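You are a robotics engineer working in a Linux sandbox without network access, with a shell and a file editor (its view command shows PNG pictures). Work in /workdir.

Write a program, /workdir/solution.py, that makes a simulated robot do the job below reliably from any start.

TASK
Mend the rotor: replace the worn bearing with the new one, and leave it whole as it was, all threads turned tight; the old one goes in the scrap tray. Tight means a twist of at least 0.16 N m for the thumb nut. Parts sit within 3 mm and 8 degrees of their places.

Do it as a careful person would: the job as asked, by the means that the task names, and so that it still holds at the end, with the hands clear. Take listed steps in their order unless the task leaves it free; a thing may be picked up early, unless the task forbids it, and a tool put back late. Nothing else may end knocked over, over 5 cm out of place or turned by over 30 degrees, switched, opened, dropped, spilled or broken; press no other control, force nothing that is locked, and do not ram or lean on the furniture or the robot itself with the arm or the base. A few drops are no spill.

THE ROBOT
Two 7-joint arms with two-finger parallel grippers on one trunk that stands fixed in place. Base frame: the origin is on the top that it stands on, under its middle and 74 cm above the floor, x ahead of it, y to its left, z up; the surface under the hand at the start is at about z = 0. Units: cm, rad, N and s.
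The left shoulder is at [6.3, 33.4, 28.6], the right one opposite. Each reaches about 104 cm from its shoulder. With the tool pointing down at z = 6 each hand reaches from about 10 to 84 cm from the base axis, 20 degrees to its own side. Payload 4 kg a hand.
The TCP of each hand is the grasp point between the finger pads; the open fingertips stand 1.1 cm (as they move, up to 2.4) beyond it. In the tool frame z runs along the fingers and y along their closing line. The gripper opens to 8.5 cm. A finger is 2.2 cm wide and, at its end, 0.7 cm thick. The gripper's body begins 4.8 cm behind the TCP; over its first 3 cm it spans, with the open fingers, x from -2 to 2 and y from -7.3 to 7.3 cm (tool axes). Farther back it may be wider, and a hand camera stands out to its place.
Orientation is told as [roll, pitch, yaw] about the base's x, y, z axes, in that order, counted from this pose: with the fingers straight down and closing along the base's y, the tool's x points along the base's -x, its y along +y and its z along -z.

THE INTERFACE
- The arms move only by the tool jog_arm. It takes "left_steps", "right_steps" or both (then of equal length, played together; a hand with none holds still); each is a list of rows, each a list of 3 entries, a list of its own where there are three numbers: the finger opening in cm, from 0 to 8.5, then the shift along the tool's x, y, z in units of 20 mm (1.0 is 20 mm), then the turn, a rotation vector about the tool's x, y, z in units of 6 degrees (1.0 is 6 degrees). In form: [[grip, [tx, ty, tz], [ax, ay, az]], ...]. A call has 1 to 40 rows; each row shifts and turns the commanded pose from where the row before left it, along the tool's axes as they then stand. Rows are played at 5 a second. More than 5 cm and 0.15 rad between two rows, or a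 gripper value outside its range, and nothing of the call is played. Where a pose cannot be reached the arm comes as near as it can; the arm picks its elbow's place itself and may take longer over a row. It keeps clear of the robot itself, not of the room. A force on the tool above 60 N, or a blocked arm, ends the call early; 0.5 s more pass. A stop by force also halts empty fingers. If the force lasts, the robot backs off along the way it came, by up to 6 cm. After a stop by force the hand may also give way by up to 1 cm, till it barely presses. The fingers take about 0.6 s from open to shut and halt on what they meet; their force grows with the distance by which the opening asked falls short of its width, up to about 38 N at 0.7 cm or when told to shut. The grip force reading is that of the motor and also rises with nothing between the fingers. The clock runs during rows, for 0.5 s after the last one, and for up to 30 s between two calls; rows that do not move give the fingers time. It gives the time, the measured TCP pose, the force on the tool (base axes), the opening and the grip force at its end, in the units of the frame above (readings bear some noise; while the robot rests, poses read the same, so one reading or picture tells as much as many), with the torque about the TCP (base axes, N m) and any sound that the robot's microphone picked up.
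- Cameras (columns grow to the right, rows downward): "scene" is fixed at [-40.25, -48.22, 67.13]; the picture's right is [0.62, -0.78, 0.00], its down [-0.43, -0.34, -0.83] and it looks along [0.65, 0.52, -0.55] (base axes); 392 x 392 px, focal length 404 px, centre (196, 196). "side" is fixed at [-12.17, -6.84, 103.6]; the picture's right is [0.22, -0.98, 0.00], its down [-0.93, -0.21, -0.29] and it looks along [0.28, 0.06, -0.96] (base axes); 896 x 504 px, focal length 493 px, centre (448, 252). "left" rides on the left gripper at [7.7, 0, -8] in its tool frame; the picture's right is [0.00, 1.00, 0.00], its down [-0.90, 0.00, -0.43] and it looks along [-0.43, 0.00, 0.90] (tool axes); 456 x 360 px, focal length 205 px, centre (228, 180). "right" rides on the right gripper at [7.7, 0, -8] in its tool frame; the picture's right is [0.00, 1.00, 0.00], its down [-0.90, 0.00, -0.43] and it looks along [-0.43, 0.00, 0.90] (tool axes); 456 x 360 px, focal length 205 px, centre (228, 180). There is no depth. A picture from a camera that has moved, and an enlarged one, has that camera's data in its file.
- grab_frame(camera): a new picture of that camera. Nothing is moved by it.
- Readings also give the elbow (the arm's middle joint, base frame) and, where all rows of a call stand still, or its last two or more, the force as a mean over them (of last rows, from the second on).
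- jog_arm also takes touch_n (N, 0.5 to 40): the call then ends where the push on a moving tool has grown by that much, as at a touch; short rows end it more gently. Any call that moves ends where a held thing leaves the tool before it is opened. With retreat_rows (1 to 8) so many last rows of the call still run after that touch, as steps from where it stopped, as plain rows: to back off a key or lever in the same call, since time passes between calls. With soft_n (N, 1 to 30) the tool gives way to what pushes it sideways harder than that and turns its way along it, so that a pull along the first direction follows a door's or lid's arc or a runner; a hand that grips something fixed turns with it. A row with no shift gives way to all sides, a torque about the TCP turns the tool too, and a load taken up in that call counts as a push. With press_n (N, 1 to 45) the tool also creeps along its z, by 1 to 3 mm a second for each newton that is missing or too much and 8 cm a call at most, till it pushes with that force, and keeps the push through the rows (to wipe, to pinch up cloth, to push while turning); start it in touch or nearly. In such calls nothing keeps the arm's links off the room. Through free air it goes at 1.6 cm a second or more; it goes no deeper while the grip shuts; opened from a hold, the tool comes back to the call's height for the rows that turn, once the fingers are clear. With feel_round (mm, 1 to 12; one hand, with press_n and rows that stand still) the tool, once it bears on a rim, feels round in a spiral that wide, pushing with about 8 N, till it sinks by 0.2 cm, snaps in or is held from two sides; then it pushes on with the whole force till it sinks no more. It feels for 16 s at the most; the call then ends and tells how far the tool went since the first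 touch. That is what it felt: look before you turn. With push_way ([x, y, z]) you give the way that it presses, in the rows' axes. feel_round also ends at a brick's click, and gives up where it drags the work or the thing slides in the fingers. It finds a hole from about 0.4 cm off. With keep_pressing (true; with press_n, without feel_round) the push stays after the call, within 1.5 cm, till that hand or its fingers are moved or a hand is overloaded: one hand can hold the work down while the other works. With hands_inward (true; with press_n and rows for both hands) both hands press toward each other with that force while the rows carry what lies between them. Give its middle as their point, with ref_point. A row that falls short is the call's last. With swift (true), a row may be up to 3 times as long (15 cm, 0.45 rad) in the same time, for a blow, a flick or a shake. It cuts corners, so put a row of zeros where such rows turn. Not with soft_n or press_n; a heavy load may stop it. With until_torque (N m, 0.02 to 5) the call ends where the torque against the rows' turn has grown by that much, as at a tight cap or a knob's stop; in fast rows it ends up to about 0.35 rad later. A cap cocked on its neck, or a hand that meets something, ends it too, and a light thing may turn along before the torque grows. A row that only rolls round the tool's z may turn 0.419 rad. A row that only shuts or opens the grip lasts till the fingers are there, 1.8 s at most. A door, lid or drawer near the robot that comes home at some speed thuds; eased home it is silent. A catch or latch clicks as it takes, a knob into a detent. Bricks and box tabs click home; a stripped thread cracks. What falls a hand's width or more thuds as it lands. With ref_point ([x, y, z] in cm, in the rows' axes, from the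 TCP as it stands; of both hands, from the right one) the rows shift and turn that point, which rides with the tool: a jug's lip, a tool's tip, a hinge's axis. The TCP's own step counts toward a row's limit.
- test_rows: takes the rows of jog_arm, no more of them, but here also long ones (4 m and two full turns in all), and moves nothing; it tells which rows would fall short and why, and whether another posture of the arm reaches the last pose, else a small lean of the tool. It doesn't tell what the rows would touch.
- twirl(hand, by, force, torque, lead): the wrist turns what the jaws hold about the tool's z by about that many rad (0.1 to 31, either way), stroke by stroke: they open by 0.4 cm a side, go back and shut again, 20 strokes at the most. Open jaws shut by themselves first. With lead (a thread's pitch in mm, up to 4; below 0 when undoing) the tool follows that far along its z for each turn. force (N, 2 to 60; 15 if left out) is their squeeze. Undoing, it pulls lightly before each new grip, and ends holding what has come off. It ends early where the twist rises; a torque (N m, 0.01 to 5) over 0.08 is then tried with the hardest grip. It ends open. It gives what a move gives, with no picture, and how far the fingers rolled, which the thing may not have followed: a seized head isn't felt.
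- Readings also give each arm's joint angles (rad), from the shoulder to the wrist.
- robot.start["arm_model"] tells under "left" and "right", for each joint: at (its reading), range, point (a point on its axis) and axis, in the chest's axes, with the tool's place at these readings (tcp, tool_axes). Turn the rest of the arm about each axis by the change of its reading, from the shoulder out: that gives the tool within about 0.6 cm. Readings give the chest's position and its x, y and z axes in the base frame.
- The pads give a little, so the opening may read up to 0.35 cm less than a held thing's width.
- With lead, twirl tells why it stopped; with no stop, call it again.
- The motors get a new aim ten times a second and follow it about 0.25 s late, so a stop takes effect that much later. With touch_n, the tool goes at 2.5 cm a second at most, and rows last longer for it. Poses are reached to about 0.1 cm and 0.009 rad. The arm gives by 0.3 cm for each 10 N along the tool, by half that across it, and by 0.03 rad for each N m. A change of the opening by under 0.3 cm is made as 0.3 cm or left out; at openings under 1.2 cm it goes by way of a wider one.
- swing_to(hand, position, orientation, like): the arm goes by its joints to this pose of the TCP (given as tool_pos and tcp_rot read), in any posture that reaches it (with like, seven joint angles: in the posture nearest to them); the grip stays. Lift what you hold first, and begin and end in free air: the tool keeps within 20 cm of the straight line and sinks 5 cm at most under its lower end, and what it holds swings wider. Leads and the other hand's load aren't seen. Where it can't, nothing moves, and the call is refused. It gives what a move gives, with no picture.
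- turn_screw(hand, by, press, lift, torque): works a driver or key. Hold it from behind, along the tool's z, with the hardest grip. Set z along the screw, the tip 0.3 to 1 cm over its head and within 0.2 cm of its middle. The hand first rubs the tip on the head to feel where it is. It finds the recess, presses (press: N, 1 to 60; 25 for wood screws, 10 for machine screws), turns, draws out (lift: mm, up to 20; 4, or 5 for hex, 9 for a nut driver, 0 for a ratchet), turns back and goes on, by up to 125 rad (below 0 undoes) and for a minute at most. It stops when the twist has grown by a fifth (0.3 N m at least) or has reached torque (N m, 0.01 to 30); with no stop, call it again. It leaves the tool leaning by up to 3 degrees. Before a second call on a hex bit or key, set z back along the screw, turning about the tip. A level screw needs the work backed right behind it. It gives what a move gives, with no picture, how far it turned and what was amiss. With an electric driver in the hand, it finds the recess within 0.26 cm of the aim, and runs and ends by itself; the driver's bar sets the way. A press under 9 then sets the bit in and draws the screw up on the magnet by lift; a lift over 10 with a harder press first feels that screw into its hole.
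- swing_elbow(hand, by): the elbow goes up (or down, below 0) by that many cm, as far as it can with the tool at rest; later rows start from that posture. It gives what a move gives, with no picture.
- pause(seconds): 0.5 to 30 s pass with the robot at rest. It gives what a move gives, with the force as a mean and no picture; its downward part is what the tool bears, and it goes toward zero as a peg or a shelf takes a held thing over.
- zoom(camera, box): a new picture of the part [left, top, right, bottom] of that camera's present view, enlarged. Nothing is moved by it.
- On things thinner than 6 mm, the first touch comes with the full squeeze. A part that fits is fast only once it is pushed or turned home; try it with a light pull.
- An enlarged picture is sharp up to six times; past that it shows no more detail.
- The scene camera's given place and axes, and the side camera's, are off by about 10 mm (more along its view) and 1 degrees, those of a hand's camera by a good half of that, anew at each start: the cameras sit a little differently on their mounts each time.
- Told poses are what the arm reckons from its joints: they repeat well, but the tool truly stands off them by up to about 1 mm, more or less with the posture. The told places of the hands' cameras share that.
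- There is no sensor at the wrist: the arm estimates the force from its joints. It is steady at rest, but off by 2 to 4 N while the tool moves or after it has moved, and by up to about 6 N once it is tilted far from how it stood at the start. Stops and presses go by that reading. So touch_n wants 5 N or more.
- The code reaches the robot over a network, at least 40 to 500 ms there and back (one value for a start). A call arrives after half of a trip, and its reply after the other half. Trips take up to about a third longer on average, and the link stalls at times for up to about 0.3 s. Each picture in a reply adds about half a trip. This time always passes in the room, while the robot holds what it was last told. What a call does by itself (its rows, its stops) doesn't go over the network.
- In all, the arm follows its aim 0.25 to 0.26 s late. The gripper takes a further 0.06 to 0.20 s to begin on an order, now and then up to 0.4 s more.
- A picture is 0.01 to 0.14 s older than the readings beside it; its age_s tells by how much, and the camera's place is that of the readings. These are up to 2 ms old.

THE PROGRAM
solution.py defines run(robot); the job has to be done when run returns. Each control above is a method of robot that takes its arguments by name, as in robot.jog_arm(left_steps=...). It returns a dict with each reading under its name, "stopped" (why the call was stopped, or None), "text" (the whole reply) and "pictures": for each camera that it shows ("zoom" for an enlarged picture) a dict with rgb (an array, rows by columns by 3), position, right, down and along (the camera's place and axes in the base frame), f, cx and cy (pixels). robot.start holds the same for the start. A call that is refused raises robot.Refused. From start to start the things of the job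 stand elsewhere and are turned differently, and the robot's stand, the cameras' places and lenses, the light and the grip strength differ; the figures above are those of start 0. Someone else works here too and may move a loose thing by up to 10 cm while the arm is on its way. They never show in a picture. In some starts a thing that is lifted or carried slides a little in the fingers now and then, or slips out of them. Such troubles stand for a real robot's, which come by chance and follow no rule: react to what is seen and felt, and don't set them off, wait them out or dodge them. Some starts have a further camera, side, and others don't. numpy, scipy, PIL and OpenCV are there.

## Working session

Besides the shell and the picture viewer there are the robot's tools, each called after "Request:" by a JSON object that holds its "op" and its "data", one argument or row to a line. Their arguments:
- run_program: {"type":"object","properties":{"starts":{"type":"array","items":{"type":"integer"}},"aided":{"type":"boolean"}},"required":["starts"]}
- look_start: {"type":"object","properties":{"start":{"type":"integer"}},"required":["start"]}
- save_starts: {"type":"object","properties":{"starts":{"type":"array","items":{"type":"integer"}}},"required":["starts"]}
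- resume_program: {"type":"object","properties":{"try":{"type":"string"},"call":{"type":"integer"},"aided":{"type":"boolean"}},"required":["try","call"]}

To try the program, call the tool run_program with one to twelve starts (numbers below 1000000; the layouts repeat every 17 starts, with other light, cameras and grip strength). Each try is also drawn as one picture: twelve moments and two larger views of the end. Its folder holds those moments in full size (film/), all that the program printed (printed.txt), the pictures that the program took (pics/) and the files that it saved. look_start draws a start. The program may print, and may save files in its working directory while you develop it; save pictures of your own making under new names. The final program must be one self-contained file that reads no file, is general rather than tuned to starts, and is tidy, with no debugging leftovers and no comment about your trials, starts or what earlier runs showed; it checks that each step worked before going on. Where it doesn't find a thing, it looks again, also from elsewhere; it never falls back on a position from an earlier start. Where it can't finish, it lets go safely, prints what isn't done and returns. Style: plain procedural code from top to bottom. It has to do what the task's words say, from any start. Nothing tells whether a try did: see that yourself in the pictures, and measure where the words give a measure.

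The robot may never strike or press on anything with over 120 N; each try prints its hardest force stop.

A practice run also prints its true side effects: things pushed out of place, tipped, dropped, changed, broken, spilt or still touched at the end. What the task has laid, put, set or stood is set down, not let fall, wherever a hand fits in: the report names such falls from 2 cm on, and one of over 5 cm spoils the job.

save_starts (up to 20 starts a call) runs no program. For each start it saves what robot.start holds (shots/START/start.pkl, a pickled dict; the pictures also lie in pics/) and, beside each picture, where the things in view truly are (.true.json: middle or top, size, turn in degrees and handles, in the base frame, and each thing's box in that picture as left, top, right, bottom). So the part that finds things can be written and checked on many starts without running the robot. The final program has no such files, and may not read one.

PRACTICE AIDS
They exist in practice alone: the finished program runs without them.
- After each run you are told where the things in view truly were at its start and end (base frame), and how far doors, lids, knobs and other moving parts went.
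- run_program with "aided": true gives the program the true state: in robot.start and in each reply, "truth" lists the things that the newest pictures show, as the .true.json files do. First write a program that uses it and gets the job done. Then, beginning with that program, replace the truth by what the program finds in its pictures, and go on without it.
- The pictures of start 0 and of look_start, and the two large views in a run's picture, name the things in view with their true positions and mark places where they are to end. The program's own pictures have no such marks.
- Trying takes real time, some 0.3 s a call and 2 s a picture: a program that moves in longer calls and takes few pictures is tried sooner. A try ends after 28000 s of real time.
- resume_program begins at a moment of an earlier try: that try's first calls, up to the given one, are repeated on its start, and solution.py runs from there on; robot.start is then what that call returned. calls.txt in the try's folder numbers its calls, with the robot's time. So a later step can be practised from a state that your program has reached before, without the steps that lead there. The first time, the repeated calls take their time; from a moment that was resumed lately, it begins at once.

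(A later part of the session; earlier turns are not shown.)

```bash
cd /workdir; cat src/c_plan.py
```

```text
# ---------------------------------------------------------------- room for the hand

def hand_spheres(opening):
    """Spheres (x, y, z, radius) in the tool frame that fill out the hand and the wrist."""
    tip, half = fingertip(opening), opening / 2
    spheres = [(0, 0, -9.5, 3.9), (0, 0, -13, 4.2), (8.3, 0, -9.3, 1.9), (5.5, 0, -10.5, 1.3), (-4.2, 0, -10, 2.2)]
    spheres += [(0, 0, z, 4.8) for z in (-17.5, -22, -26.5, -31)]
    for side in (-1, 1):
        spheres += [(x, side * (half + 0.35), tip - back, 0.6) for x in (-0.55, 0.55) for back in (0.6, 1.7, 2.8)]
        spheres += [(0, side * (half + 1.2), tip - 4.5, 1.6), (0, side * min(half + 2.0, 5.3), -4.8, 2.0),
                    (0, side * 3.2, -7.3, 2.3), (6, side * 2.6, -16, 2.1)]
    return np.array(spheres)


def part_spheres(name, yaw):
    """Spheres that fill out a part, from the middle of its top face."""
    part = PARTS[name]
    spheres = [(0, 0, -part.height / 2, part.radius)]
    if part.reach:
        radius = max(part.girth - 0.3, 0.9)
        spheres += [(*(heading(yaw) * along - UP * part.height / 2), radius)
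                    for along in np.linspace(radius - part.reach, part.reach - radius, 12)]
    return np.array(spheres)


def obstacles(job, skip):
    """All that is known to stand around, as upright slabs with round ends: (end, end, radius, foot, top)."""
    slabs = [((0, 0), (0, 0), 5.3, 0, 8.5), ((-9.3, 0), (4.3, 0), 2.8, 8.5, 10.5)]
    for hand, base in job.bases.items():
        slabs += [(base, base, 4.8, 0, 17), (base, base, 5.4, 17, 34 if hand == job.hand else 45)]
    if ROTOR not in skip and job.spindle is not None:
        slabs += [(job.spindle, job.spindle, radius, 0, top) for radius, top in ROTOR_SHAPE]
    for name, place in [*job.places.items(), *job.reserved.items()]:
        if name in skip or (ROTOR in skip and on_spindle(job, place)):
            continue
        if name == TRAY:
            along, across = heading(place.yaw) * TRAY_HALF[0], heading(place.yaw + 90) * TRAY_HALF[1]
            corners = place.face + np.array([along + across, along - across, -along - across, across - along])
            slabs += [(corners[index - 1], corners[index], 0.4, 0, TRAY_RIM) for index in range(4)]
        else:
            part, top = PARTS[name], place.face[2]
            arm = heading(place.yaw) * max(part.reach - part.girth, 0)
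            slabs += [(place.face, place.face, part.radius, top - part.height, top),
                      (place.face - arm, place.face + arm, part.girth, top - part.height, top)]
    return slabs


def on_spindle(job, place):
    return np.linalg.norm((place.face - job.spindle)[:2]) < 0.7


def gaps(job, points, skip, from_above=False):
    """The points' distances to the nearest obstacle; from above, heights don't count."""
    flat, height = points[..., 0] + 1j * points[..., 1], points[..., 2]
    mast = MAST_HEAD - MAST_FOOT
    share = np.clip((points - MAST_FOOT) @ mast / (mast @ mast), 0, 1)
    nearest = np.linalg.norm(points - MAST_FOOT - share[..., None] * mast, axis=-1) - 1.9
    for first, last, radius, foot, top in obstacles(job, skip):
        first, line = complex(*first[:2]), complex(*last[:2]) - complex(*first[:2])
        share = np.clip(((flat - first) / line).real, 0, 1) if line else 0
        beside = abs(flat - first - share * line) - radius
        over = np.full_like(beside, -99) if from_above else np.maximum(height - top, foot - height)
        nearest = np.minimum(nearest, np.where((beside > 0) & (over > 0), np.hypot(beside, over),
                                               np.maximum(beside, over)))
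    return nearest


def beyond(corners, points):
    """How far the points lie outside of the corners' outline as seen from above, and in which direction."""
    sides = spatial.ConvexHull(np.array(corners)[:, :2]).equations
    over = points[..., :2] @ sides[:, :2].T + sides[:, 2]
    return over.max(-1), sides[over.argmax(-1), :2]


def wrist_azimuth(job, pos, axes):
    return azimuth(pos - HAND_LENGTH * axes[..., 2] - job.bases[job.hand])


def pose_costs(job, pos, axes, opening, hold=None, skip=()):
    """How bad each of many poses is, by its room and by how near the arm comes to its limits, elbow up."""
    shoulder = at_height(job.bases[job.hand], SHOULDER_HEIGHT)
    wrist = pos - HAND_LENGTH * axes[:, :, 2]
    span, facing = np.linalg.norm(wrist - shoulder, axis=1), wrist_azimuth(job, pos, axes)
    slope = np.arcsin((wrist - shoulder)[:, 2] / span) + np.arccos(
        np.clip((UPPER_ARM ** 2 + span ** 2 - FOREARM ** 2) / (2 * UPPER_ARM * span), -1, 1))
    elbow = shoulder + UPPER_ARM * (heading(facing) * np.cos(slope)[:, None] + UP * np.sin(slope)[:, None])
    bend = np.degrees(np.arccos(np.clip(((wrist - elbow) * axes[:, :, 2]).sum(1) / FOREARM, -1, 1)))
    roll = abs(wrapped(azimuth(axes[:, :, 1]) + 90 - facing))

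    spheres = hand_spheres(opening)
    if hold:
        load = part_spheres(hold.name, -hold.skew)
        load[:, :3] = hold.offset + load[:, :3] @ attitude(0, hold.tilt)
        spheres = np.vstack([spheres, load])
    forearm = wrist[:, None] + (elbow - wrist)[:, None] * np.array([0.2, 0.4, 0.6, 0.8, 1.0])[:, None]
    points = np.hstack([pos[:, None] + spheres[:, :3] @ axes.transpose(0, 2, 1), forearm])
    radii = np.append(spheres[:, 3], np.full(5, 4.5))
    room = (gaps(job, points, skip) - radii).min(1)

    cost = np.maximum(3 - room, 0) ** 2 / 3
    cost += np.maximum(np.maximum(28 - span, span - 67), 0) / 2 + np.maximum(roll - 140, 0) / 15
    cost += np.maximum(25 - bend, 0) / 4  # a straight wrist makes the elbow swing out
    arm, idle = points[:, radii > 4.4], next(base for hand, base in job.bases.items() if hand != job.hand)
    cost += 2 * np.maximum(14.5 - np.linalg.norm((arm - idle)[..., :2], axis=-1).min(1), 0)
    cost += np.clip(beyond(job.indoors + job.table, arm)[0].max(1) + 2, 0, 15) ** 2 / 8  # a wall may stand there
    cost += UNFIT * ((room < 0.15) | (span < 24.8) | (span > 72.3) | (roll > 169) | (bend > 114) | (abs(facing) > 165))
    if job.big_room is not None:
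        beside = np.where(points[..., 2] - radii < 29, map_value(job, job.big_room, points) - radii, 99).min(1)
        cost += np.minimum(np.maximum(4 - beside, 0) ** 2 / 2, 30)
    return cost


def site_costs(job, hold, face, yaws, skip, loaded=False):
    """How bad it is to work on a part at that place with each of the yaws, going straight down and up."""
    pos, axes = hold_pose(hold, face, yaws)
    if ROTOR in skip and hold.name in (WORN, NEW) and not hold.tilt:
        return np.full(len(pos), UNFIT)  # a bearing sits so low that the palm has to lean past the spindle
    lifted = loaded or ROTOR not in skip
    stages = [(pos[:, 2], loaded), ((2 * pos[:, 2] + TRAVEL_HEIGHT) / 3, lifted), (0 * pos[:, 2] + TRAVEL_HEIGHT, lifted)]
    return np.max([pose_costs(job, np.column_stack([pos[:, :2], height]), axes, hold.width + FINGER_GAP,
                              hold if load else None, skip) for height, load in stages], 0)


def turns_to(job, pos, axes):
    """By how much the yaw has to change to get to the pose(s) without passing the wrist's stop."""
    yaw, facing = yaw_and_tilt(job.axes)[0], wrist_azimuth(job, job.pos, job.axes)
    joint = np.degrees(reading(job, "joint angles")[6]) * job.senses[job.hand]
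    roll = joint + wrapped(yaw - facing - joint)
    new_facing = wrist_azimuth(job, pos, axes)
    return new_facing - facing + wrapped(azimuth(axes[..., 1]) + 90 - new_facing) - roll


def find_route(job, pos, axes, then=()):
    """A clear way to the pose, as a list of poses, that the arm can follow and go on from; or None."""
    start = np.r_[job.pos, yaw_and_tilt(job.axes)]
    end = np.r_[pos, start[3] + turns_to(job, pos, axes), yaw_and_tilt(axes)[1]]
    share = np.linspace(0, 1, 25)
    bulges = [np.zeros(3)] + [size * heading(yaw) for size in (7, 14, 22) for yaw in range(0, 360, 45)]
    timings = [share, np.clip(2 * share, 0, 1), np.clip(2 * share - 1, 0, 1), np.clip(2 * share - 0.5, 0, 1)]
    routes = []
    for timing in timings:
        for bulge in bulges:
            route = start + (end - start) * np.column_stack([share, share, share, timing, timing])
            route[:, :3] += bulge * np.minimum(1.3 * np.sin(np.pi * share), 1)[:, None]
            steps = np.diff(route, axis=0)
            rows = np.maximum(np.linalg.norm(steps[:, :3], axis=1) / 4, np.linalg.norm(steps[:, 3:], axis=1) / 7.8)
            routes.append((route, np.r_[0, np.cumsum(rows + 1e-6)]))
    states = np.vstack([route for route, _ in routes])
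    costs = pose_costs(job, states[:, :3], attitude(states[:, 3], states[:, 4]), job.held.width if job.held else 5.5,
                       job.held).reshape(len(routes), -1)
    worst = costs.max(1) - costs[:, [0, -1]].max(1)
    ranks = worst + 2 * costs.mean(1) + 0.08 * np.array([rows[-1] for _, rows in routes])
    if job.held:
        ranks += 0.2 * np.maximum(beyond(job.table, states)[0], 0).reshape(len(routes), -1).max(1)
    for index in [index for index in np.argsort(ranks) if worst[index] < 20][:3]:
        route, rows = routes[index]
        marks = np.linspace(0, rows[-1], int(rows[-1]) + 2)[1:]
        poses = [(state[:3], attitude(*state[3:]))
                 for state in np.column_stack([np.interp(marks, rows, column) for column in route.T])]
        if in_reach(job, poses[::-3][::-1] + list(then)):
            return poses
    return None


# ---------------------------------------------------------------- moving

def reading(job, name):
    return np.array(job.reply[f"{job.hand}_{name}"], float)


def read_pose(job):
    job.pos = reading(job, "tool_pos")
    job.axes = Rotation.from_euler("xyz", reading(job, "tcp_rot")).as_matrix() @ attitude(180)


def rows_through(job, poses, step, turn):
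    """Rows that lead the tool through the poses, each at most so long (cm) and turning so much (rad).

    The arm keeps its aim in whole tenths of a millimetre. So do the rows, or the rounding would add up.
    """
    pos, axes, rows = job.pos.round(2), job.axes, []
    for next_pos, next_axes in poses:
        spin = Rotation.from_matrix(axes.T @ next_axes).as_rotvec()
        count = int(max(np.linalg.norm(next_pos - pos) / step, np.linalg.norm(spin) / turn)) + 1
        for point in np.linspace(pos, next_pos, count + 1)[1:].round(2):
            rows.append([float(job.opening), (axes.T @ (point - pos) / 2).tolist(),
                         (np.degrees(spin) / count / 6).tolist()])
            pos, axes = point, axes @ Rotation.from_rotvec(spin / count).as_matrix()
    return rows


def in_reach(job, poses):
    rows = rows_through(job, poses, 15, 0.6)
    return "every row is in reach" in job.robot.test_rows(**{f"{job.hand}_steps": rows[:40]})["text"]


def move(job, poses, step=4.5, turn=0.145, still=0, **guards):
    """Lead the tool through the poses; tells whether it got to the end."""
    rows = rows_through(job, poses, step, turn) + [[float(job.opening), [0, 0, 0], [0, 0, 0]]] * still
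    job.pos, job.axes = poses[-1]
    for first in range(0, len(rows), 40):
        job.reply = job.robot.jog_arm(**{f"{job.hand}_steps": rows[first:first + 40]}, **guards)
        arrived = not job.reply["stopped"] and "out of reach" not in job.reply["text"]
        if not arrived:
            read_pose(job)
            break
    if job.held and (reading(job, "width") < 0.7 * job.held.width or "left the tool" in job.reply["text"]):
        raise Slipped
    if job.reply["stopped"] and not guards:
        job.bumps += 1
        if job.bumps > 3:
            raise Stuck("the hand keeps running into something")
    return arrived


def shift(job, by, **options):
    return move(job, [(job.pos + by, job.axes)], **options)


def set_fingers(job, opening):
    job.opening = opening
    shift(job, 0)


def rise(job, step=3.0):
    """Go straight up to the height of travel; tells whether the hand is about there."""
    top = at_height(job.pos, TRAVEL_HEIGHT)
    if job.pos[2] < top[2] - 0.3:
        move(job, [(at_height(job.pos, min(job.pos[2] + 1.5, top[2])), job.axes), (top, job.axes)], step=step)
    return job.pos[2] > top[2] - 1.8


def lower(job, height):
    """Feel the way down to where the TCP should come to rest; tells how far above that it is held up."""
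    push = 7
    for _ in range(6):
        before = job.pos[2]
        near = before < height + 0.75
        goal = at_height(job.pos, height - 0.6 if near else height + 0.5)
        if move(job, [(goal, job.axes)], step=0.13 if near else 0.5, touch_n=push - 2 * near):
            if near:
                break
        elif job.pos[2] < height + 0.2 or (push > 7 and job.pos[2] > before - 0.2):
            break
        else:
            push = 12
    return job.pos[2] - height


def swing(job, pos, axes, joints):
    """Go to the pose in the posture nearest to these joint angles, if the arm can."""
    turn = Rotation.from_matrix(axes @ attitude(180).T).as_euler("xyz")
    with suppress(job.robot.Refused):
        job.reply = job.robot.swing_to(hand=job.hand, position=pos.tolist(), orientation=turn.tolist(),
                                       like=[float(angle) for angle in joints])
        read_pose(job)


def arm_at(job, joints):
    """By the arm's model: a point on each joint and then the TCP; each joint's axis and then the tool's three."""
    model = job.robot.start["arm_model"][job.hand]
    points = np.vstack([model["point"], model["tcp"]]) + job.robot.start["chest position"]
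    lines = np.vstack([model["axis"], model["tool_axes"]])
    for index in range(6, -1, -1):
        turn = cv2.Rodrigues(lines[index] * (joints[index] - model["at"][index]))[0]
        points[index:] = points[index] + (points[index:] - points[index]) @ turn.T
        lines[index:] = lines[index:] @ turn.T
    return points, lines


def solve_joints(job, joints, pos, axes, free=True):
    """The joint angles at a pose close by, with the least change of the free joints, as the arm finds them."""
    for _ in range(3):
        points, lines = arm_at(job, joints)
        miss = np.r_[(pos - points[7]) / 100, Rotation.from_matrix(axes @ lines[7:]).as_rotvec()]
        rates = np.hstack([np.cross(lines[:7], points[7] - points[:7]) / 100, lines[:7]]).T * free
        joints = joints + rates.T @ np.linalg.solve(rates @ rates.T + 1e-4 * np.eye(6), miss)
    return joints


def elbow_stray(job, joints):
    """How far the elbow is to one side of the line from shoulder to wrist."""
    points = arm_at(job, joints)[0] - job.bases[job.hand]
    return abs(points[3] @ heading(azimuth(points[5]) + 90))


def raise_elbow(job):
    """Bring the elbow back up if it has strayed, by untwisting the upper arm."""
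    joints = reading(job, "joint angles")
    if elbow_stray(job, joints) > 5:
        for twist in np.linspace(joints[2], 0, 9):
            joints[2] = twist
            joints = solve_joints(job, joints, job.pos, job.axes, np.arange(7) != 2)
        swing(job, job.pos, job.axes, joints)


def travel(job, route):
    """Follow a route, with a halt to raise the elbow wherever it would stray too far."""
    while route:
        joints = reading(job, "joint angles")
        for count, pose in enumerate(route, 1):
            joints = solve_joints(job, joints, *pose)
            if count > 2 and elbow_stray(job, joints) > 8:
                break
        if not move(job, route[:count]):
            return False
        raise_elbow(job)
        route = route[count:]
    return True


def go_to_best(job, pos, axes, costs, drop=0.0, hover=0.0, tries=10):
    """Travel to the best of the poses from which the tool can also sink by drop, and sink until hover is left."""
    if not rise(job):
        return None
    drop = np.broadcast_to(drop, len(pos))
    for index in np.argsort(costs + abs(turns_to(job, pos, axes)) / 150)[:tries]:
        if costs[index] >= UNFIT:
            break
        route = find_route(job, pos[index], axes[index], [(pos[index] - drop[index] * UP, axes[index])])
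        if route and hover is None:
            return index
        if route and travel(job, route) and shift(job, min(hover - drop[index], 0) * UP):
            read_pose(job)
            return index
    return None


def approach(job, hold, face, yaws, skip, hover=None):
    """Go over a place, in two legs if need be, and tell the yaw chosen, or None. Without hover, only try it out."""
    yaws = np.atleast_1d(yaws)
    pos, axes = hold_pose(hold, face, yaws)
    above = np.column_stack([pos[:, :2], np.full(len(pos), TRAVEL_HEIGHT)])
    costs = site_costs(job, hold, face, yaws, skip, loaded=bool(job.held) and ROTOR not in skip)
    index = go_to_best(job, above, axes, costs, TRAVEL_HEIGHT - pos[:, 2], hover)
    if index is None and hover is not None and costs.min() < UNFIT and look_down(job, face, 28):
        index = go_to_best(job, above, axes, costs, TRAVEL_HEIGHT - pos[:, 2], hover)
    return None if index is None else yaws[index]


def look_down(job, point, height=24, yaws=ALL_YAWS, back=3):
    """A wide picture that shows the point clear of the fingers; or None if the hand can't get there.

    An upright hand stands so many cm back from the point, a leaning one farther.
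    """
    choices = [(at_height(point - (back - 0.35 * tilt + behind) * heading(yaw) + beside * heading(yaw + 90), height),
                attitude(yaw, tilt), 0.3 * np.hypot(behind, beside) + abs(tilt) / 15)
               for yaw in yaws for tilt in ([job.held.tilt] if job.held else [0, -25])
               for behind in (-4, 0, 7) for beside in (-14, -7, 0, 7, 14)]
    pos, axes, dislike = (np.array(column) for column in zip(*choices))
    if go_to_best(job, pos, axes, dislike + pose_costs(job, pos, axes, 5.5, job.held)) is None:
        return None
    view = grab(job)
    view.pos, view.tool, view.opening = job.pos, job.axes, reading(job, "width")
    return view


def stand_aside(job):
    """Stretch the arm up over its base, leaning away from the rotor if that is close by."""
    shift(job, max(32 - job.pos[2], 0) * UP)
    base = job.bases[job.hand]
    facing = azimuth(job.spindle - base)
    start, yaw = wrist_azimuth(job, job.pos, job.axes), yaw_and_tilt(job.axes)[0]
    swivel = Rotation.from_euler("zyz", [-facing, -75, facing], degrees=True).as_matrix()
    blend = Slerp([0, 1], Rotation.from_matrix([job.axes, swivel @ attitude(yaw + facing - start)]))
    wrists = np.linspace(job.pos - HAND_LENGTH * job.axes[:, 2], at_height(base + 16 * heading(facing), 97), 11)
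    way = [(wrist + HAND_LENGTH * axes[:, 2], axes)
           for wrist, axes in zip(wrists, blend(np.linspace(0, 1, 11)).as_matrix())]
    move(job, way[1:])
    joints = reading(job, "joint angles")
    job.parked[job.hand] = SimpleNamespace(way=way, joints=joints)
    if np.linalg.norm(job.spindle - base) < 14:
        sense = job.senses[job.hand]
        axes = attitude(facing, -90) @ Rotation.from_euler("z", -joints[6] * sense).as_matrix()
        swing(job, at_height(base + 15.6 * heading(facing), 98), axes,
              [np.radians(facing) * sense, -0.44, 0, 0.52, 0, 1.49, joints[6]])


def use_hand(job, hand):
    job.hand = hand
    job.opening = min(float(reading(job, "width")), 8.5)
    read_pose(job)


def change_hands(job, hand):
    """Stand the other arm aside and get this one ready to work."""
    for other in job.bases:
        if other != hand and other not in job.parked:
            use_hand(job, other)
            stand_aside(job)
    if hand != job.hand:
        use_hand(job, hand)
    if hand in job.parked:
        parked = job.parked.pop(hand)
        if np.linalg.norm(job.pos - parked.way[-1][0]) > 10:
            swing(job, *parked.way[-1], parked.joints)
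        move(job, parked.way[::-1])
```

```bash
cd /workdir; head -c 29000 src/d_job.py
```

```text
# ---------------------------------------------------------------- finding things and planning

def best_spots(job, views, name):
    spots = [(doubt + (0 if job.spindle is None else np.linalg.norm(place - job.spindle) / 60), place)
             for view in views for doubt, place in colour_spots(job, view, name)]
    return [place for doubt, place in sorted(spots, key=lambda spot: spot[0]) if doubt < 1.9]


def search_views(job, middle):
    """Pictures from the fixed cameras, then from the hand at one point after another round the middle."""
    for camera in job.fixed_cameras:
        yield grab(job, camera)
    for aside in [np.zeros(3)] + [20 * heading(yaw) for yaw in (0, 60, 120, -60, -120)]:
        view = look_down(job, middle + aside, 34)
        if view:
            yield view


def find_rotor(job, views):
    spots = best_spots(job, views, NUT)
    if not spots:
        shift(job, max(38 - job.pos[2], 0) * UP)
        spots = next(filter(None, (best_spots(job, [view], NUT) for view in search_views(job, 20 * heading(0)))), None)
    if not spots:
        raise Stuck("the rotor's nut is nowhere to be seen")
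    job.spindle = at_height(spots[0], 0)


def hand_cost(job, hand):
    """How badly a hand gets at the spindle and at the things on the table."""
    trial = supposing(job, hand=hand)
    sites = [(2, name, job.spindle + PARTS[name].top * UP) for name in (NUT, WASH, WORN)]
    sites += [(1, NEW, guesses[0]) for guesses in job.first_guesses.values() if guesses]
    total = np.linalg.norm(job.spindle - job.bases[hand]) / 100
    for weight, name, face in sites:
        costs = np.min([hold.dislike + site_costs(trial, hold, face, ALL_YAWS, [ROTOR]) for hold in HOLDS[name]], 0)
        total += weight * (min(costs.min(), 20) + np.minimum(costs, 10).mean())
    return total


def fit_camera(job, sightings):
    """Fit the spindle's place and the way the hand's camera sits to the pixels at which the nut was seen."""
    def misses(x):
        job.mount_fault[job.hand] = x[:6]
        nut = np.append(x[6:], SPINDLE_TOP)
        seen = [(project(job, view, nut) - pixel) / view.f * np.linalg.norm(nut - view.origin) / 0.04
                for view, pixel in sightings]
        return np.concatenate(seen + [x[:3] / 0.6, x[3:6] / 0.01])

    fit = optimize.least_squares(misses, np.r_[np.zeros(6), job.spindle[:2]], loss="soft_l1", f_scale=2)
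    job.mount_fault[job.hand], job.spindle = fit.x[:6], np.append(fit.x[6:], 0)


def sight_nut(job, sightings, search):
    face = at_height(job.spindle, SPINDLE_TOP)
    view = close_up(job, face, search + 2)
    face = find_face(job, view, NUT, face, search)
    if face is not None:
        sightings.append((view, project(job, view, face)))
        fit_camera(job, sightings)


def survey(job):
    """Look at the rotor from all round, first from high up, then from close by."""
    facing = azimuth(job.spindle - job.bases[job.hand])
    side = np.sign(reading(job, "joint angles")[6] * job.senses[job.hand]) or 1
    sectors = [facing + side * middle + np.array([0, -15, 15]) for middle in (120, 0, -120)]
    sightings = []
    job.opening = 6.0
    shift(job, max(36 - job.pos[2], 0) * UP)
    for yaws in sectors:
        view = look_down(job, job.spindle, 36, yaws, back=0)
        if view is None:
            continue
        job.overviews.append(view)
        spots = best_spots(job, [view], NUT)
        if spots and not sightings:
            job.spindle = at_height(spots[0], 0)
        sight_nut(job, sightings, 1.5)
    if not sightings:
        raise Stuck("the nut isn't where it seemed to be")
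    update_map(job)
    for yaws, along in zip(sectors[::-1], (4, -4, 0)):
        for hold in HOLDS[NUT]:
            face = at_height(job.spindle, SPINDLE_TOP)
            yaw = approach(job, hold, face + 3 * UP, np.r_[yaws, yaws[0] - 30, yaws[0] + 30], [ROTOR], 0)
            if yaw is not None:
                sight_nut(job, sightings, 1.0)
                if approach(job, hold, face + 0.4 * UP - along * heading(yaw), yaw, [ROTOR], 0) is not None:
                    sight_nut(job, sightings, 1.0)
                break
    if len(sightings) < 4:
        raise Stuck("the nut can't be seen from enough sides")
    for name in STACK + [WORN]:
        face = at_height(job.spindle, PARTS[name].top)
        yaw = arm_yaw(job, job.overviews, name, face) if PARTS[name].reach else 0
        job.places[name], job.seats[name] = SimpleNamespace(face=face, yaw=yaw), SimpleNamespace(face=face, yaw=yaw)
    job.seats[NEW] = job.seats[WORN]


def recognise(job, view, name, guess, search, yaw):
    """The place of a thing that lies within so many cm of the guess in a picture of the hand's camera, or None."""
    if name == TRAY:
        return tray_outline(job, view, guess)
    face = find_face(job, view, name, at_height(guess, PARTS[name].height), search)
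    if face is None:
        return None
    return SimpleNamespace(face=face, yaw=arm_yaw(job, [view], name, face, yaw) if PARTS[name].reach else 0)


def locate(job, name, guesses, yaw=0):
    """Find a thing on the table: over each guess first, then wherever any camera shows it.

    The ends of a spray arm look alike; it is taken to point about as it last did.
    """
    def over(guess):
        for back, turns in ((3, ALL_YAWS), (7, ALL_YAWS[3:-2])):
            view = look_down(job, guess, back=back, yaws=yaw_and_tilt(job.axes)[0] + turns)
            place = view and recognise(job, view, name, guess, 13, yaw)
            if view and not job.held:
                job.overviews.append(view)
            if place:
                if name != TRAY and np.linalg.norm((place.face - job.spindle)[:2]) < 2.5:
                    place.face = job.seats[name].face
                job.places[name] = place
                return True
        return False

    job.places.pop(name, None)
    if any(over(guess) for guess in guesses[:2]):
        return
    for view in search_views(job, guesses[0] if guesses else job.spindle):
        if name == TRAY or PARTS[name].colour:
            guesses = best_spots(job, [view], name)
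        else:
            place = view.camera == job.hand and recognise(job, view, name, job.pos, 22, yaw)
            guesses = [place.face] if place else []
        if any(over(guess) for guess in guesses[:1]):
            return
    raise OutOfReach(f"the {name} is nowhere to be seen")


def yaws_for(hold, place):
    return np.array([place.yaw + hold.skew]) if PARTS[hold.name].reach else ALL_YAWS


def tray_place(job):
    return SimpleNamespace(face=at_height(job.places[TRAY].face, TRAY_FLOOR + PARTS[WORN].height), yaw=0)


def hold_cost(job, hold, place, skip):
    return hold.dislike + site_costs(job, hold, place.face, yaws_for(hold, place), skip).min()


def choose_hold(job, name, place, skip):
    """The best way to hold a part at that place, with a strong liking for the way that is in use."""
    liked = job.held or job.holds.get(name)
    holds = sorted(HOLDS[name], key=lambda hold: hold_cost(job, hold, place, skip) - DETOUR * (hold is liked))
    for from_close_by in (False, True):
        if from_close_by:
            look_down(job, place.face, 28)
        for hold in holds:
            if approach(job, hold, place.face, yaws_for(hold, place), skip) is not None:
                return hold
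    raise OutOfReach(f"the hand can't get at the {name}")


def choose_strokes(job):
    """The way to hold the nut and the range of yaws through which the hand can turn it."""
    face, best = job.seats[NUT].face, (0, None)
    for hold in HOLDS[NUT]:
        yaws = azimuth(job.spindle - job.bases[job.hand]) + np.arange(-180, 181, 10)
        costs = site_costs(job, hold, face, yaws, [ROTOR])
        runs, count = ndimage.label(costs < 6)
        if not count:
            continue
        run = yaws[runs == np.bincount(runs[runs > 0]).argmax()]
        run = run[max(len(run) - 23, 0) // 2:][:23]
        middle = approach(job, hold, face, run[len(run) // 4:len(run) - len(run) // 4:2], [ROTOR])
        if middle is None:
            continue
        pos, axes = hold_pose(hold, face, middle)
        route = find_route(job, at_height(pos, TRAVEL_HEIGHT), axes)[::-4][::-1] + [(pos, axes)]
        ends = []
        for end in (run[0], run[-1]):
            while abs(end - middle) > 5 and not in_reach(
                    job, route + [hold_pose(hold, face, yaw) for yaw in np.linspace(middle, end, 12)]):
                end -= 10 * np.sign(end - middle)
            ends.append(end)
        merit = ends[1] - ends[0] - 15 * hold.dislike
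        if merit > best[0]:
            best = merit, (hold, ends)
        if merit >= 150:
            break
    if not best[1]:
        raise Stuck("the hand has no room to turn the nut")
    job.holds[NUT], job.stroke = best[1]


def feel_table(job, point):
    """Touch down with the shut fingers; tells whether the table reaches the point, or None if the hand doesn't."""
    place = SimpleNamespace(face=at_height(point, PARTS[RING].height))
    job.opening = 0
    for hold in HOLDS[RING][:2]:
        if hold_cost(job, hold, place, STACK) < 8 and approach(job, hold, place.face, ALL_YAWS, STACK, 2.0) is not None:
            found = lower(job, hold_pose(hold, place.face, 0)[0][2] + 0.03) > -0.35
            rise(job)
            return found
    return None


def rate_spots(job, name, holds):
    """Places and yaws for a part on bare table, and how bad each is for the room around it and for these holds."""
    part, spheres, later = PARTS[name], part_spheres(name, 0), supposing(job, reserved=job.spots)
    faces = level_grid(at_height(job.spindle, part.height), 40, 2).reshape(-1, 3)
    faces = faces[map_value(job, job.bare_room, faces) > part.radius + 1]
    yaws = ALL_YAWS if part.reach else np.zeros(1)
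    faces, yaws = np.repeat(faces, len(yaws), 0), np.tile(yaws, len(faces))
    outline = faces[:, None] + heading(yaws)[:, None] * spheres[:, :1]
    room = np.minimum(gaps(later, outline, [name], from_above=True), map_value(job, job.bare_room, outline) + 1.5)
    room = (np.minimum(room, np.linalg.norm(outline - job.spindle, axis=-1) - 7) - spheres[:, 3]).min(1)
    faces, yaws, room = faces[room > 2.2], yaws[room > 2.2], room[room > 2.2]
    leeway = gaps(supposing(job, places=job.seats), faces, [], from_above=True)
    costs = np.maximum(5 - room, 0) ** 2 / 3 + np.maximum(13 - leeway, 0) / 2
    costs += np.linalg.norm(faces - job.spindle, axis=1) / 12
    for hold in holds:
        skews = [hold.skew] if part.reach else ALL_YAWS[::3]
        costs += np.min([site_costs(later, hold, faces, yaws + skew, [name], loaded=True) for skew in skews], 0)
    return faces, yaws, costs


def can_bring(job, hold, spot):
    return approach(supposing(job, held=hold), hold, spot.face, yaws_for(hold, spot), [hold.name]) is not None


def choose_spot(job, name):
    """Set aside a piece of table for a part. Where the table's edge isn't known, an empty hand feels for it."""
    holds = [hold for hold in HOLDS[name] if hold is job.holds[name] or hold is job.held]
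    faces, yaws, costs = rate_spots(job, name, holds)
    for _ in range(30):
        outside, outward = beyond(job.table, faces)
        outside += PARTS[name].radius + 0.5
        totals = costs + np.where(outside > 0, UNFIT if job.held else 1 + outside / 6, 0)
        for edge, direction in job.edges:
            totals += UNFIT * (outside > 0) * ((faces - edge) @ direction > 0)
        if not len(totals) or totals.min() >= UNFIT:
            break
        best = totals.argmin()
        spot, direction = SimpleNamespace(face=faces[best], yaw=yaws[best]), np.append(outward[best], 0)
        point = spot.face + direction * (PARTS[name].radius + 4.5)
        if not job.held:
            approach(job, holds[0], job.seats[name].face, yaws_for(holds[0], job.seats[name]), [ROTOR], 99)
        reachable = all(can_bring(job, hold, spot) for hold in holds)
        if reachable and outside[best] <= 0:
            job.spots[name] = spot
            return
        found = feel_table(job, point) if reachable else None
        if found is None:
            costs[(np.linalg.norm(faces - spot.face, axis=1) < 5) & (abs(wrapped(yaws - spot.yaw)) < 40)] = UNFIT
        elif found:
            job.table += list(point - 2 * direction + heading(ALL_YAWS[::6]))
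        else:
            job.edges.append((spot.face - direction, direction))
    raise Stuck(f"there is no room to lay down the {name}")


def plan(job):
    for name in (NEW, TRAY):
        locate(job, name, best_spots(job, job.overviews, name) or job.first_guesses[name])
    update_map(job)
    feet = [(np.zeros(3), 5), (job.spindle, 4), (job.places[NEW].face, 2), (job.places[TRAY].face, 3.5)]
    for middle, radius in feet + [(base, 4.5) for base in job.bases.values()]:
        job.table += list(middle + radius * heading(ALL_YAWS[::3]))
    for name in (WASH, RINSE, RING, SPACER, WORN, NEW):
        job.holds[name] = choose_hold(job, name, job.seats[name], [ROTOR])
    for name in (WASH, RINSE):
        hold, seat = job.holds[name], job.seats[name]
        yaws = seat.yaw + np.array([0, -3, 3])  # an arm that touches the robot goes back on a little clear of it
        seat.yaw = yaws[(site_costs(job, hold, seat.face, yaws + hold.skew, [ROTOR], loaded=True) >= UNFIT).argmin()]
    choose_strokes(job)
    for name in (WASH, RINSE, NUT, RING, SPACER):
        choose_spot(job, name)


# ---------------------------------------------------------------- handling the parts

def grip(job, hold):
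    """Shut the fingers; tells whether they have the part between them."""
    set_fingers(job, 0)
    if abs(reading(job, "width") - hold.width) < 0.4:
        job.held = hold
    else:
        set_fingers(job, hold.width + FINGER_GAP)
    return bool(job.held)


def let_go(job):
    """Open the fingers where the part rests, and note its place."""
    hold, job.held = job.held, None
    job.places[hold.name] = SimpleNamespace(face=job.pos + job.axes @ hold.offset,
                                            yaw=yaw_and_tilt(job.axes)[0] - hold.skew)
    set_fingers(job, hold.width + FINGER_GAP)


def pick(job, name):
    """Go down on a part, grip it and lift it clear; tells whether that worked."""
    part, place = PARTS[name], job.places[name]
    mounted = on_spindle(job, place)
    skip = [ROTOR if mounted else name]
    hold = choose_hold(job, name, place, skip)
    job.opening = hold.width + FINGER_GAP
    yaw = approach(job, hold, place.face, yaws_for(hold, place), skip, 3.2)
    if yaw is None:
        hold.dislike += DETOUR / 2 + 1
        return False
    face = place.face
    if not mounted:
        face = find_face(job, close_up(job, face, part.radius + 1.5), name, at_height(face, part.height), 1.5)
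        if face is None:
            return False
        face[2] = max(face[2], part.height)
    if part.reach:
        yaw = arm_yaw(job, [grab(job)], name, face, place.yaw, 12) + hold.skew
    pos, axes = hold_pose(hold, face, yaw)
    move(job, [(pos + 2.6 * UP, axes)])
    move(job, [(pos, axes)], step=0.5, touch_n=9)
    if job.pos[2] > pos[2] + 0.4 or not grip(job, hold):
        return False
    if not rise(job, 1.5 if mounted else 3.0):
        hold.dislike += DETOUR / 2 + 1
        lower(job, pos[2])
        let_go(job)
    return bool(job.held)


def take(job, name):
    """Get a part into the hand from the spindle or the table, looking for it anew after a miss."""
    if name not in job.places:
        locate(job, name, [])
    for attempt in range(6):
        place = job.places[name]
        if undo_nut(job) if name == NUT and on_spindle(job, place) else pick(job, name):
            del job.places[name]
            return
        if attempt or not on_spindle(job, place):
            locate(job, name, [place.face], place.yaw)
    raise OutOfReach(f"the {name} can't be gripped")


def set_down(job, place, skip):
    """Set the held part down at a place; tells whether it came to rest there."""
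    hold = job.held
    yaw = approach(job, hold, place.face, yaws_for(hold, place), skip, 3.3)
    if yaw is None or not -0.5 < lower(job, hold_pose(hold, place.face, yaw)[0][2]) < PARTS[hold.name].bite:
        return False
    let_go(job)
    rise(job)
    return True


def lay_aside(job):
    """Lay the held part on the table, where it can be taken in the way that is needed next."""
    name = job.held.name
    if job.held is not job.holds[name]:
        job.spots.pop(name, None)
    for _ in range(4):
        if name not in job.spots:
            choose_spot(job, name)
        if set_down(job, job.spots[name], [name]):
            return True
        taken = job.spots.pop(name).face
        grid = level_grid(job.spindle, MAP_HALF, MAP_STEP)
        job.bare_room = np.minimum(job.bare_room, np.maximum(np.linalg.norm(grid - taken, axis=-1) - 6, 0))
    raise Stuck(f"the {name} can't be laid down")


def scrap(job):
    """Lay the held bearing in the tray; tells whether it is seen to lie there."""
    locate(job, TRAY, [job.places[TRAY].face])
    job.holds[WORN] = choose_hold(job, WORN, tray_place(job), [])
    if job.held is not job.holds[WORN] or not set_down(job, tray_place(job), []):
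        return False
    laid = job.places[WORN].face
    locate(job, TRAY, [laid])
    tray = job.places[TRAY]
    face = find_face(job, job.overviews[-1], WORN, tray_place(job).face, 5)
    if face is not None and (abs((face - tray.face) @ heading(tray.yaw + np.array([0, 90])).T) < TRAY_HALF - 1.5).all():
        return True
    locate(job, WORN, [laid])
    return False


def centre_over_spindle(job, yaws):
    """Bring the held part over the spindle by sight; tells whether it still sits in the fingers as it should."""
    hold = job.held
    if hold is not job.holds[hold.name] or approach(job, hold, job.seats[hold.name].face, yaws, [ROTOR], 99) is None:
        return False
    expected = job.pos + job.axes @ hold.offset
    face = find_face(job, close_up(job, expected, PARTS[hold.name].radius + 1), hold.name, expected, 1.0)
    if face is None or np.linalg.norm(face - expected) > 0.3:
        return False
    goal = at_height(job.spindle, SPINDLE_TOP + PARTS[hold.name].height + 0.8)
    return shift(job, goal - (face + expected) / 2, step=2.0)


def slide_on(job, face, slack):
    """Slide the held part down the spindle, feeling round if it is held up; tells whether its top got to face."""
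    height = hold_pose(job.held, face, 0)[0][2]
    if lower(job, height) > slack:
        shift(job, 0, press_n=8, feel_round=3, push_way=(-UP @ job.axes).tolist())
        read_pose(job)
        lower(job, height)
    return -0.5 < job.pos[2] - height < slack


def mount(job):
    """Put the held part on its seat; tells whether it got there. A hold that keeps failing is given up."""
    hold, seat = job.held, job.seats[job.held.name]
    job.holds[hold.name] = choose_hold(job, hold.name, seat, [ROTOR])
    if centre_over_spindle(job, yaws_for(hold, seat)) and slide_on(job, seat.face, 0.6):
        let_go(job)
        return rise(job)
    hold.dislike += DETOUR / 2 + 1
    job.holds[hold.name] = choose_hold(job, hold.name, seat, [ROTOR])
    return False


def find_again(job):
    """Look for the part that has slipped from the fingers, unless it must have slid back down the spindle."""
    name, yaw = job.held.name, yaw_and_tilt(job.axes)[0] - job.held.skew
    print(f"The {name} has slipped from the fingers.")
    last = SimpleNamespace(face=job.pos + job.axes @ job.held.offset, yaw=yaw)
    job.held = None
    set_fingers(job, 6.0)
    if on_spindle(job, last) and last.face[2] < SPINDLE_TOP + PARTS[name].height + 1:
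        job.places[name] = SimpleNamespace(face=job.seats[name].face, yaw=yaw)
    else:
        locate(job, name, [last.face], yaw)


def carry(job, name, deliver):
    """Take a part and deliver it. After a slip it is looked for, after a miss laid down, and then taken anew."""
    for _ in range(8):
        try:
            take(job, name)
            if deliver(job):
                return
            if job.held:
                lay_aside(job)
        except Slipped:
            find_again(job)
    raise Stuck(f"the {name} didn't get to its place")


def fitted(job):
    """The parts that are on the spindle above the bearing, from the top down."""
    return [name for name in STACK if name in job.places and on_spindle(job, job.places[name])]


def carry_anyhow(job, name, deliver):
    """Carry a part. If it has got under the spray arms, take them off for as long as it takes to fetch it."""
    try:
        if deliver is not lay_aside or name in fitted(job):
            carry(job, name, deliver)
    except OutOfReach:
        others = fitted(job)
        if job.held or name in others or not others:
            raise
        for other in others + [name]:
            carry(job, other, lay_aside)
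        if deliver is not lay_aside:
            for other in others[::-1]:
                carry(job, other, mount)
            carry(job, name, deliver)


# ---------------------------------------------------------------- the nut

def turn_hand(job, face, start, end, **guards):
    """Turn the hand about the spindle between two yaws; a held nut follows its thread. Tells the yaw reached."""
    hold = job.holds[NUT]
    lead = PITCH / 360 if job.held else 0
    yaws = np.linspace(start, end, int(abs(end - start) / (8 if hold.tilt else 14)) + 2)
    poses = [hold_pose(hold, face + UP * lead * (yaw - start), yaw) for yaw in yaws]
    if not move(job, poses, turn=0.145 if hold.tilt else 0.4, **guards):
        end = (start + end) / 2 + wrapped(yaw_and_tilt(job.axes)[0] - (start + end) / 2)
    face += UP * lead * (end - start)
    return end


def nut_is_free(job):
    """Pull lightly at the held nut."""
    pos, before = job.pos, reading(job, "contact_force")[2]
    shift(job, 0.35 * UP, still=2)
    free = reading(job, "contact_force")[2] > min(before, 0) - 5
    free = free and shift(job, 0.8 * UP, step=0.3, touch_n=10)
    if not free:
        move(job, [(pos, job.axes)])
    return free


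def undo_nut(job):
    """Turn the nut off stroke by stroke and keep hold of it; tells whether the fingers found it."""
    hold, (first, last) = job.holds[NUT], job.stroke
    face = job.seats[NUT].face + UP * PITCH * job.nut_turns
    job.opening = hold.width + FINGER_GAP
    if approach(job, hold, face, (first + last) / 2, [ROTOR], 2.0) is None:
        raise Stuck("the hand can't get at the nut")
    turn_hand(job, face + 2 * UP, (first + last) / 2, first)
    move(job, [hold_pose(hold, face, first)], step=0.5, touch_n=9)
    while job.nut_turns < 10:
        if not grip(job, hold):
            return False
        yaw = turn_hand(job, face, first, last)
        job.nut_turns += (yaw - first) / 360
        if nut_is_free(job):
            return True
        let_go(job)
        turn_hand(job, face, yaw, first)
    raise Stuck("the nut doesn't come off")


def start_nut(job):
    """Set the held nut on the spindle and turn it until the thread has caught; tells whether it has."""
    hold, (first, last) = job.held, job.stroke
    if not centre_over_spindle(job, last):
        return False
    for _ in range(1 + int(720 / (last - first))):
        if not slide_on(job, job.seats[NUT].face + UP * PITCH * job.nut_turns, 0.35):
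            return False
        shift(job, -0.2 * UP)
        yaw = turn_hand(job, job.pos + job.axes @ hold.offset, last, first, until_torque=0.5)
        shift(job, 0.2 * UP)
        if not nut_is_free(job):
            let_go(job)
            return True
        turn_hand(job, job.pos + job.axes @ hold.offset, yaw, last)
    return False


def tighten_nut(job):
    """Run the nut down and nip it up until it is felt to bear a firm twist."""
    hold, (first, last) = job.holds[NUT], job.stroke
    face = at_height(job.spindle, job.places[NUT].face[2])
    yaw = (first + last) / 2 + wrapped(yaw_and_tilt(job.axes)[0] - (first + last) / 2)
    turns, nips, firm = 0, 0, 0
    while turns < job.nut_turns + 2:
        if yaw < first + 8:
            yaw = turn_hand(job, face, yaw, last)
        if not grip(job, hold):
            raise Stuck("the nut can't be gripped")
        goal = yaw - 8 if nips else first
        guards = {} if nips else {"until_torque": float(np.clip(reading(job, "grasp_force") / 100, 0.22, 0.35))}
        reached = turn_hand(job, face, yaw, goal, still=2, **guards)
        face[2] = max(face[2], SPINDLE_TOP)
        turns, yaw, twist = turns + (yaw - reached) / 360, reached, reading(job, "moment")[2]
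        let_go(job)
        twist -= reading(job, "moment")[2]
        firm += twist > 0.22
        if firm >= 2:
            return
        if twist > 0.15 or reached != goal:
            nips = 5
        elif nips:
            nips -= 1
            firm *= nips > 0
    raise Stuck("the nut isn't felt to be tight")


def check_rotor(job):
    """Look whether the nut is down where it was and both arms point as they did."""
    face = job.seats[NUT].face
    view = look_down(job, job.spindle, 24, back=-4)
    if view:
        seen = find_face(job, close_up(job, face, 3), NUT, face, 1.0)
        if seen is None or np.linalg.norm(seen - face) > 0.2:
            raise Stuck("the nut isn't seen down on its seat")
        for name in (RINSE, WASH):
            seat = job.seats[name]
            if abs(arm_yaw(job, [view], name, seat.face, seat.yaw, 20) - seat.yaw) > 7:
                raise Stuck(f"the {name} doesn't point as it did")


# ---------------------------------------------------------------- the job

def new_job(robot):
    start = robot.start
    job = SimpleNamespace(robot=robot, reply=start, hand="right", held=None, bumps=0, bases={}, senses={}, parked={},
                          lenses={}, white={}, mount_fault={}, overviews=[], big_room=None, bare_room=None, table=[],
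                          indoors=[], edges=[], spindle=None, places={}, seats={}, spots={}, reserved={}, holds={}, stroke=None,
                          nut_turns=0.0, fixed_cameras=[name for name in ("scene", "side") if name in start["pictures"]])
    for hand in ("left", "right"):
        use_hand(job, hand)
        model, lens = start["arm_model"][hand], make_view(job, start["pictures"][hand], hand)
        job.bases[hand] = at_height(np.add(model["point"][0], start["chest position"]), 0)
        job.senses[hand] = np.sign(model["axis"][0][2])
        lens.origin, lens.axes = job.axes.T @ (lens.origin - job.pos), job.axes.T @ lens.axes
        job.lenses[hand] = lens
        for point in (job.bases[hand], reading(job, "elbow"), job.pos):
            job.indoors += list(point + 5 * heading(ALL_YAWS[::3]))
    job.indoors += [MAST_HEAD] + [np.array(start["pictures"][camera]["position"]) for camera in job.fixed_cameras]
    return job


def get_ready(job):
    views = [make_view(job, picture, camera) for camera, picture in job.robot.start["pictures"].items()]
    find_rotor(job, views)
    job.first_guesses = {name: best_spots(job, views, name) for name in (NEW, TRAY)}
    for hand in sorted(job.bases, key=lambda hand: hand_cost(job, hand)):
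        change_hands(job, hand)
        try:
            survey(job)
            return plan(job)
        except Stuck as trouble:
            print(f"With the {hand} hand {trouble}.")
            job.spots.clear()
            job.holds.clear()
    raise Stuck("neither hand can do the job")


def give_up(job):
    """Lay down what is in the hand, if there is room for it, and draw the hand back."""
    job.bumps = min(job.bumps, 3)
    try:
        if job.held:
            lay_aside(job)
    except Slipped:
        job.held = None
    except Stuck:
        print(f"The {job.held.name} stays in the hand.")
    with suppress(Stuck, Slipped):
        rise(job)


def run(robot):
    job = new_job(robot)
    steps = [("find the things and plan", get_ready)]
    steps += [(f"take off the {name}", carry_anyhow, name, lay_aside) for name in STACK]
    steps += [(f"put the {WORN} in the {TRAY}", carry, WORN, scrap)]
    steps += [(f"fit the {name}", carry_anyhow, name, mount) for name in [NEW] + STACK[:0:-1]]
    steps += [("start the thumb nut", carry_anyhow, NUT, start_nut), ("tighten the thumb nut", tighten_nut),
              ("check the rotor", check_rotor)]
    for index, (_, action, *details) in enumerate(steps):
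        try:
            action(job, *details)
        except (Stuck, Slipped, robot.Refused) as trouble:
            print(f"Stopped: {str(trouble) or 'a part has slipped'}.")
            print("Not done:", "; ".join(step[0] for step in steps[index:]) + ".")
            give_up(job)
            return
    print("The rotor is mended and the worn bearing lies in the scrap tray.")
```

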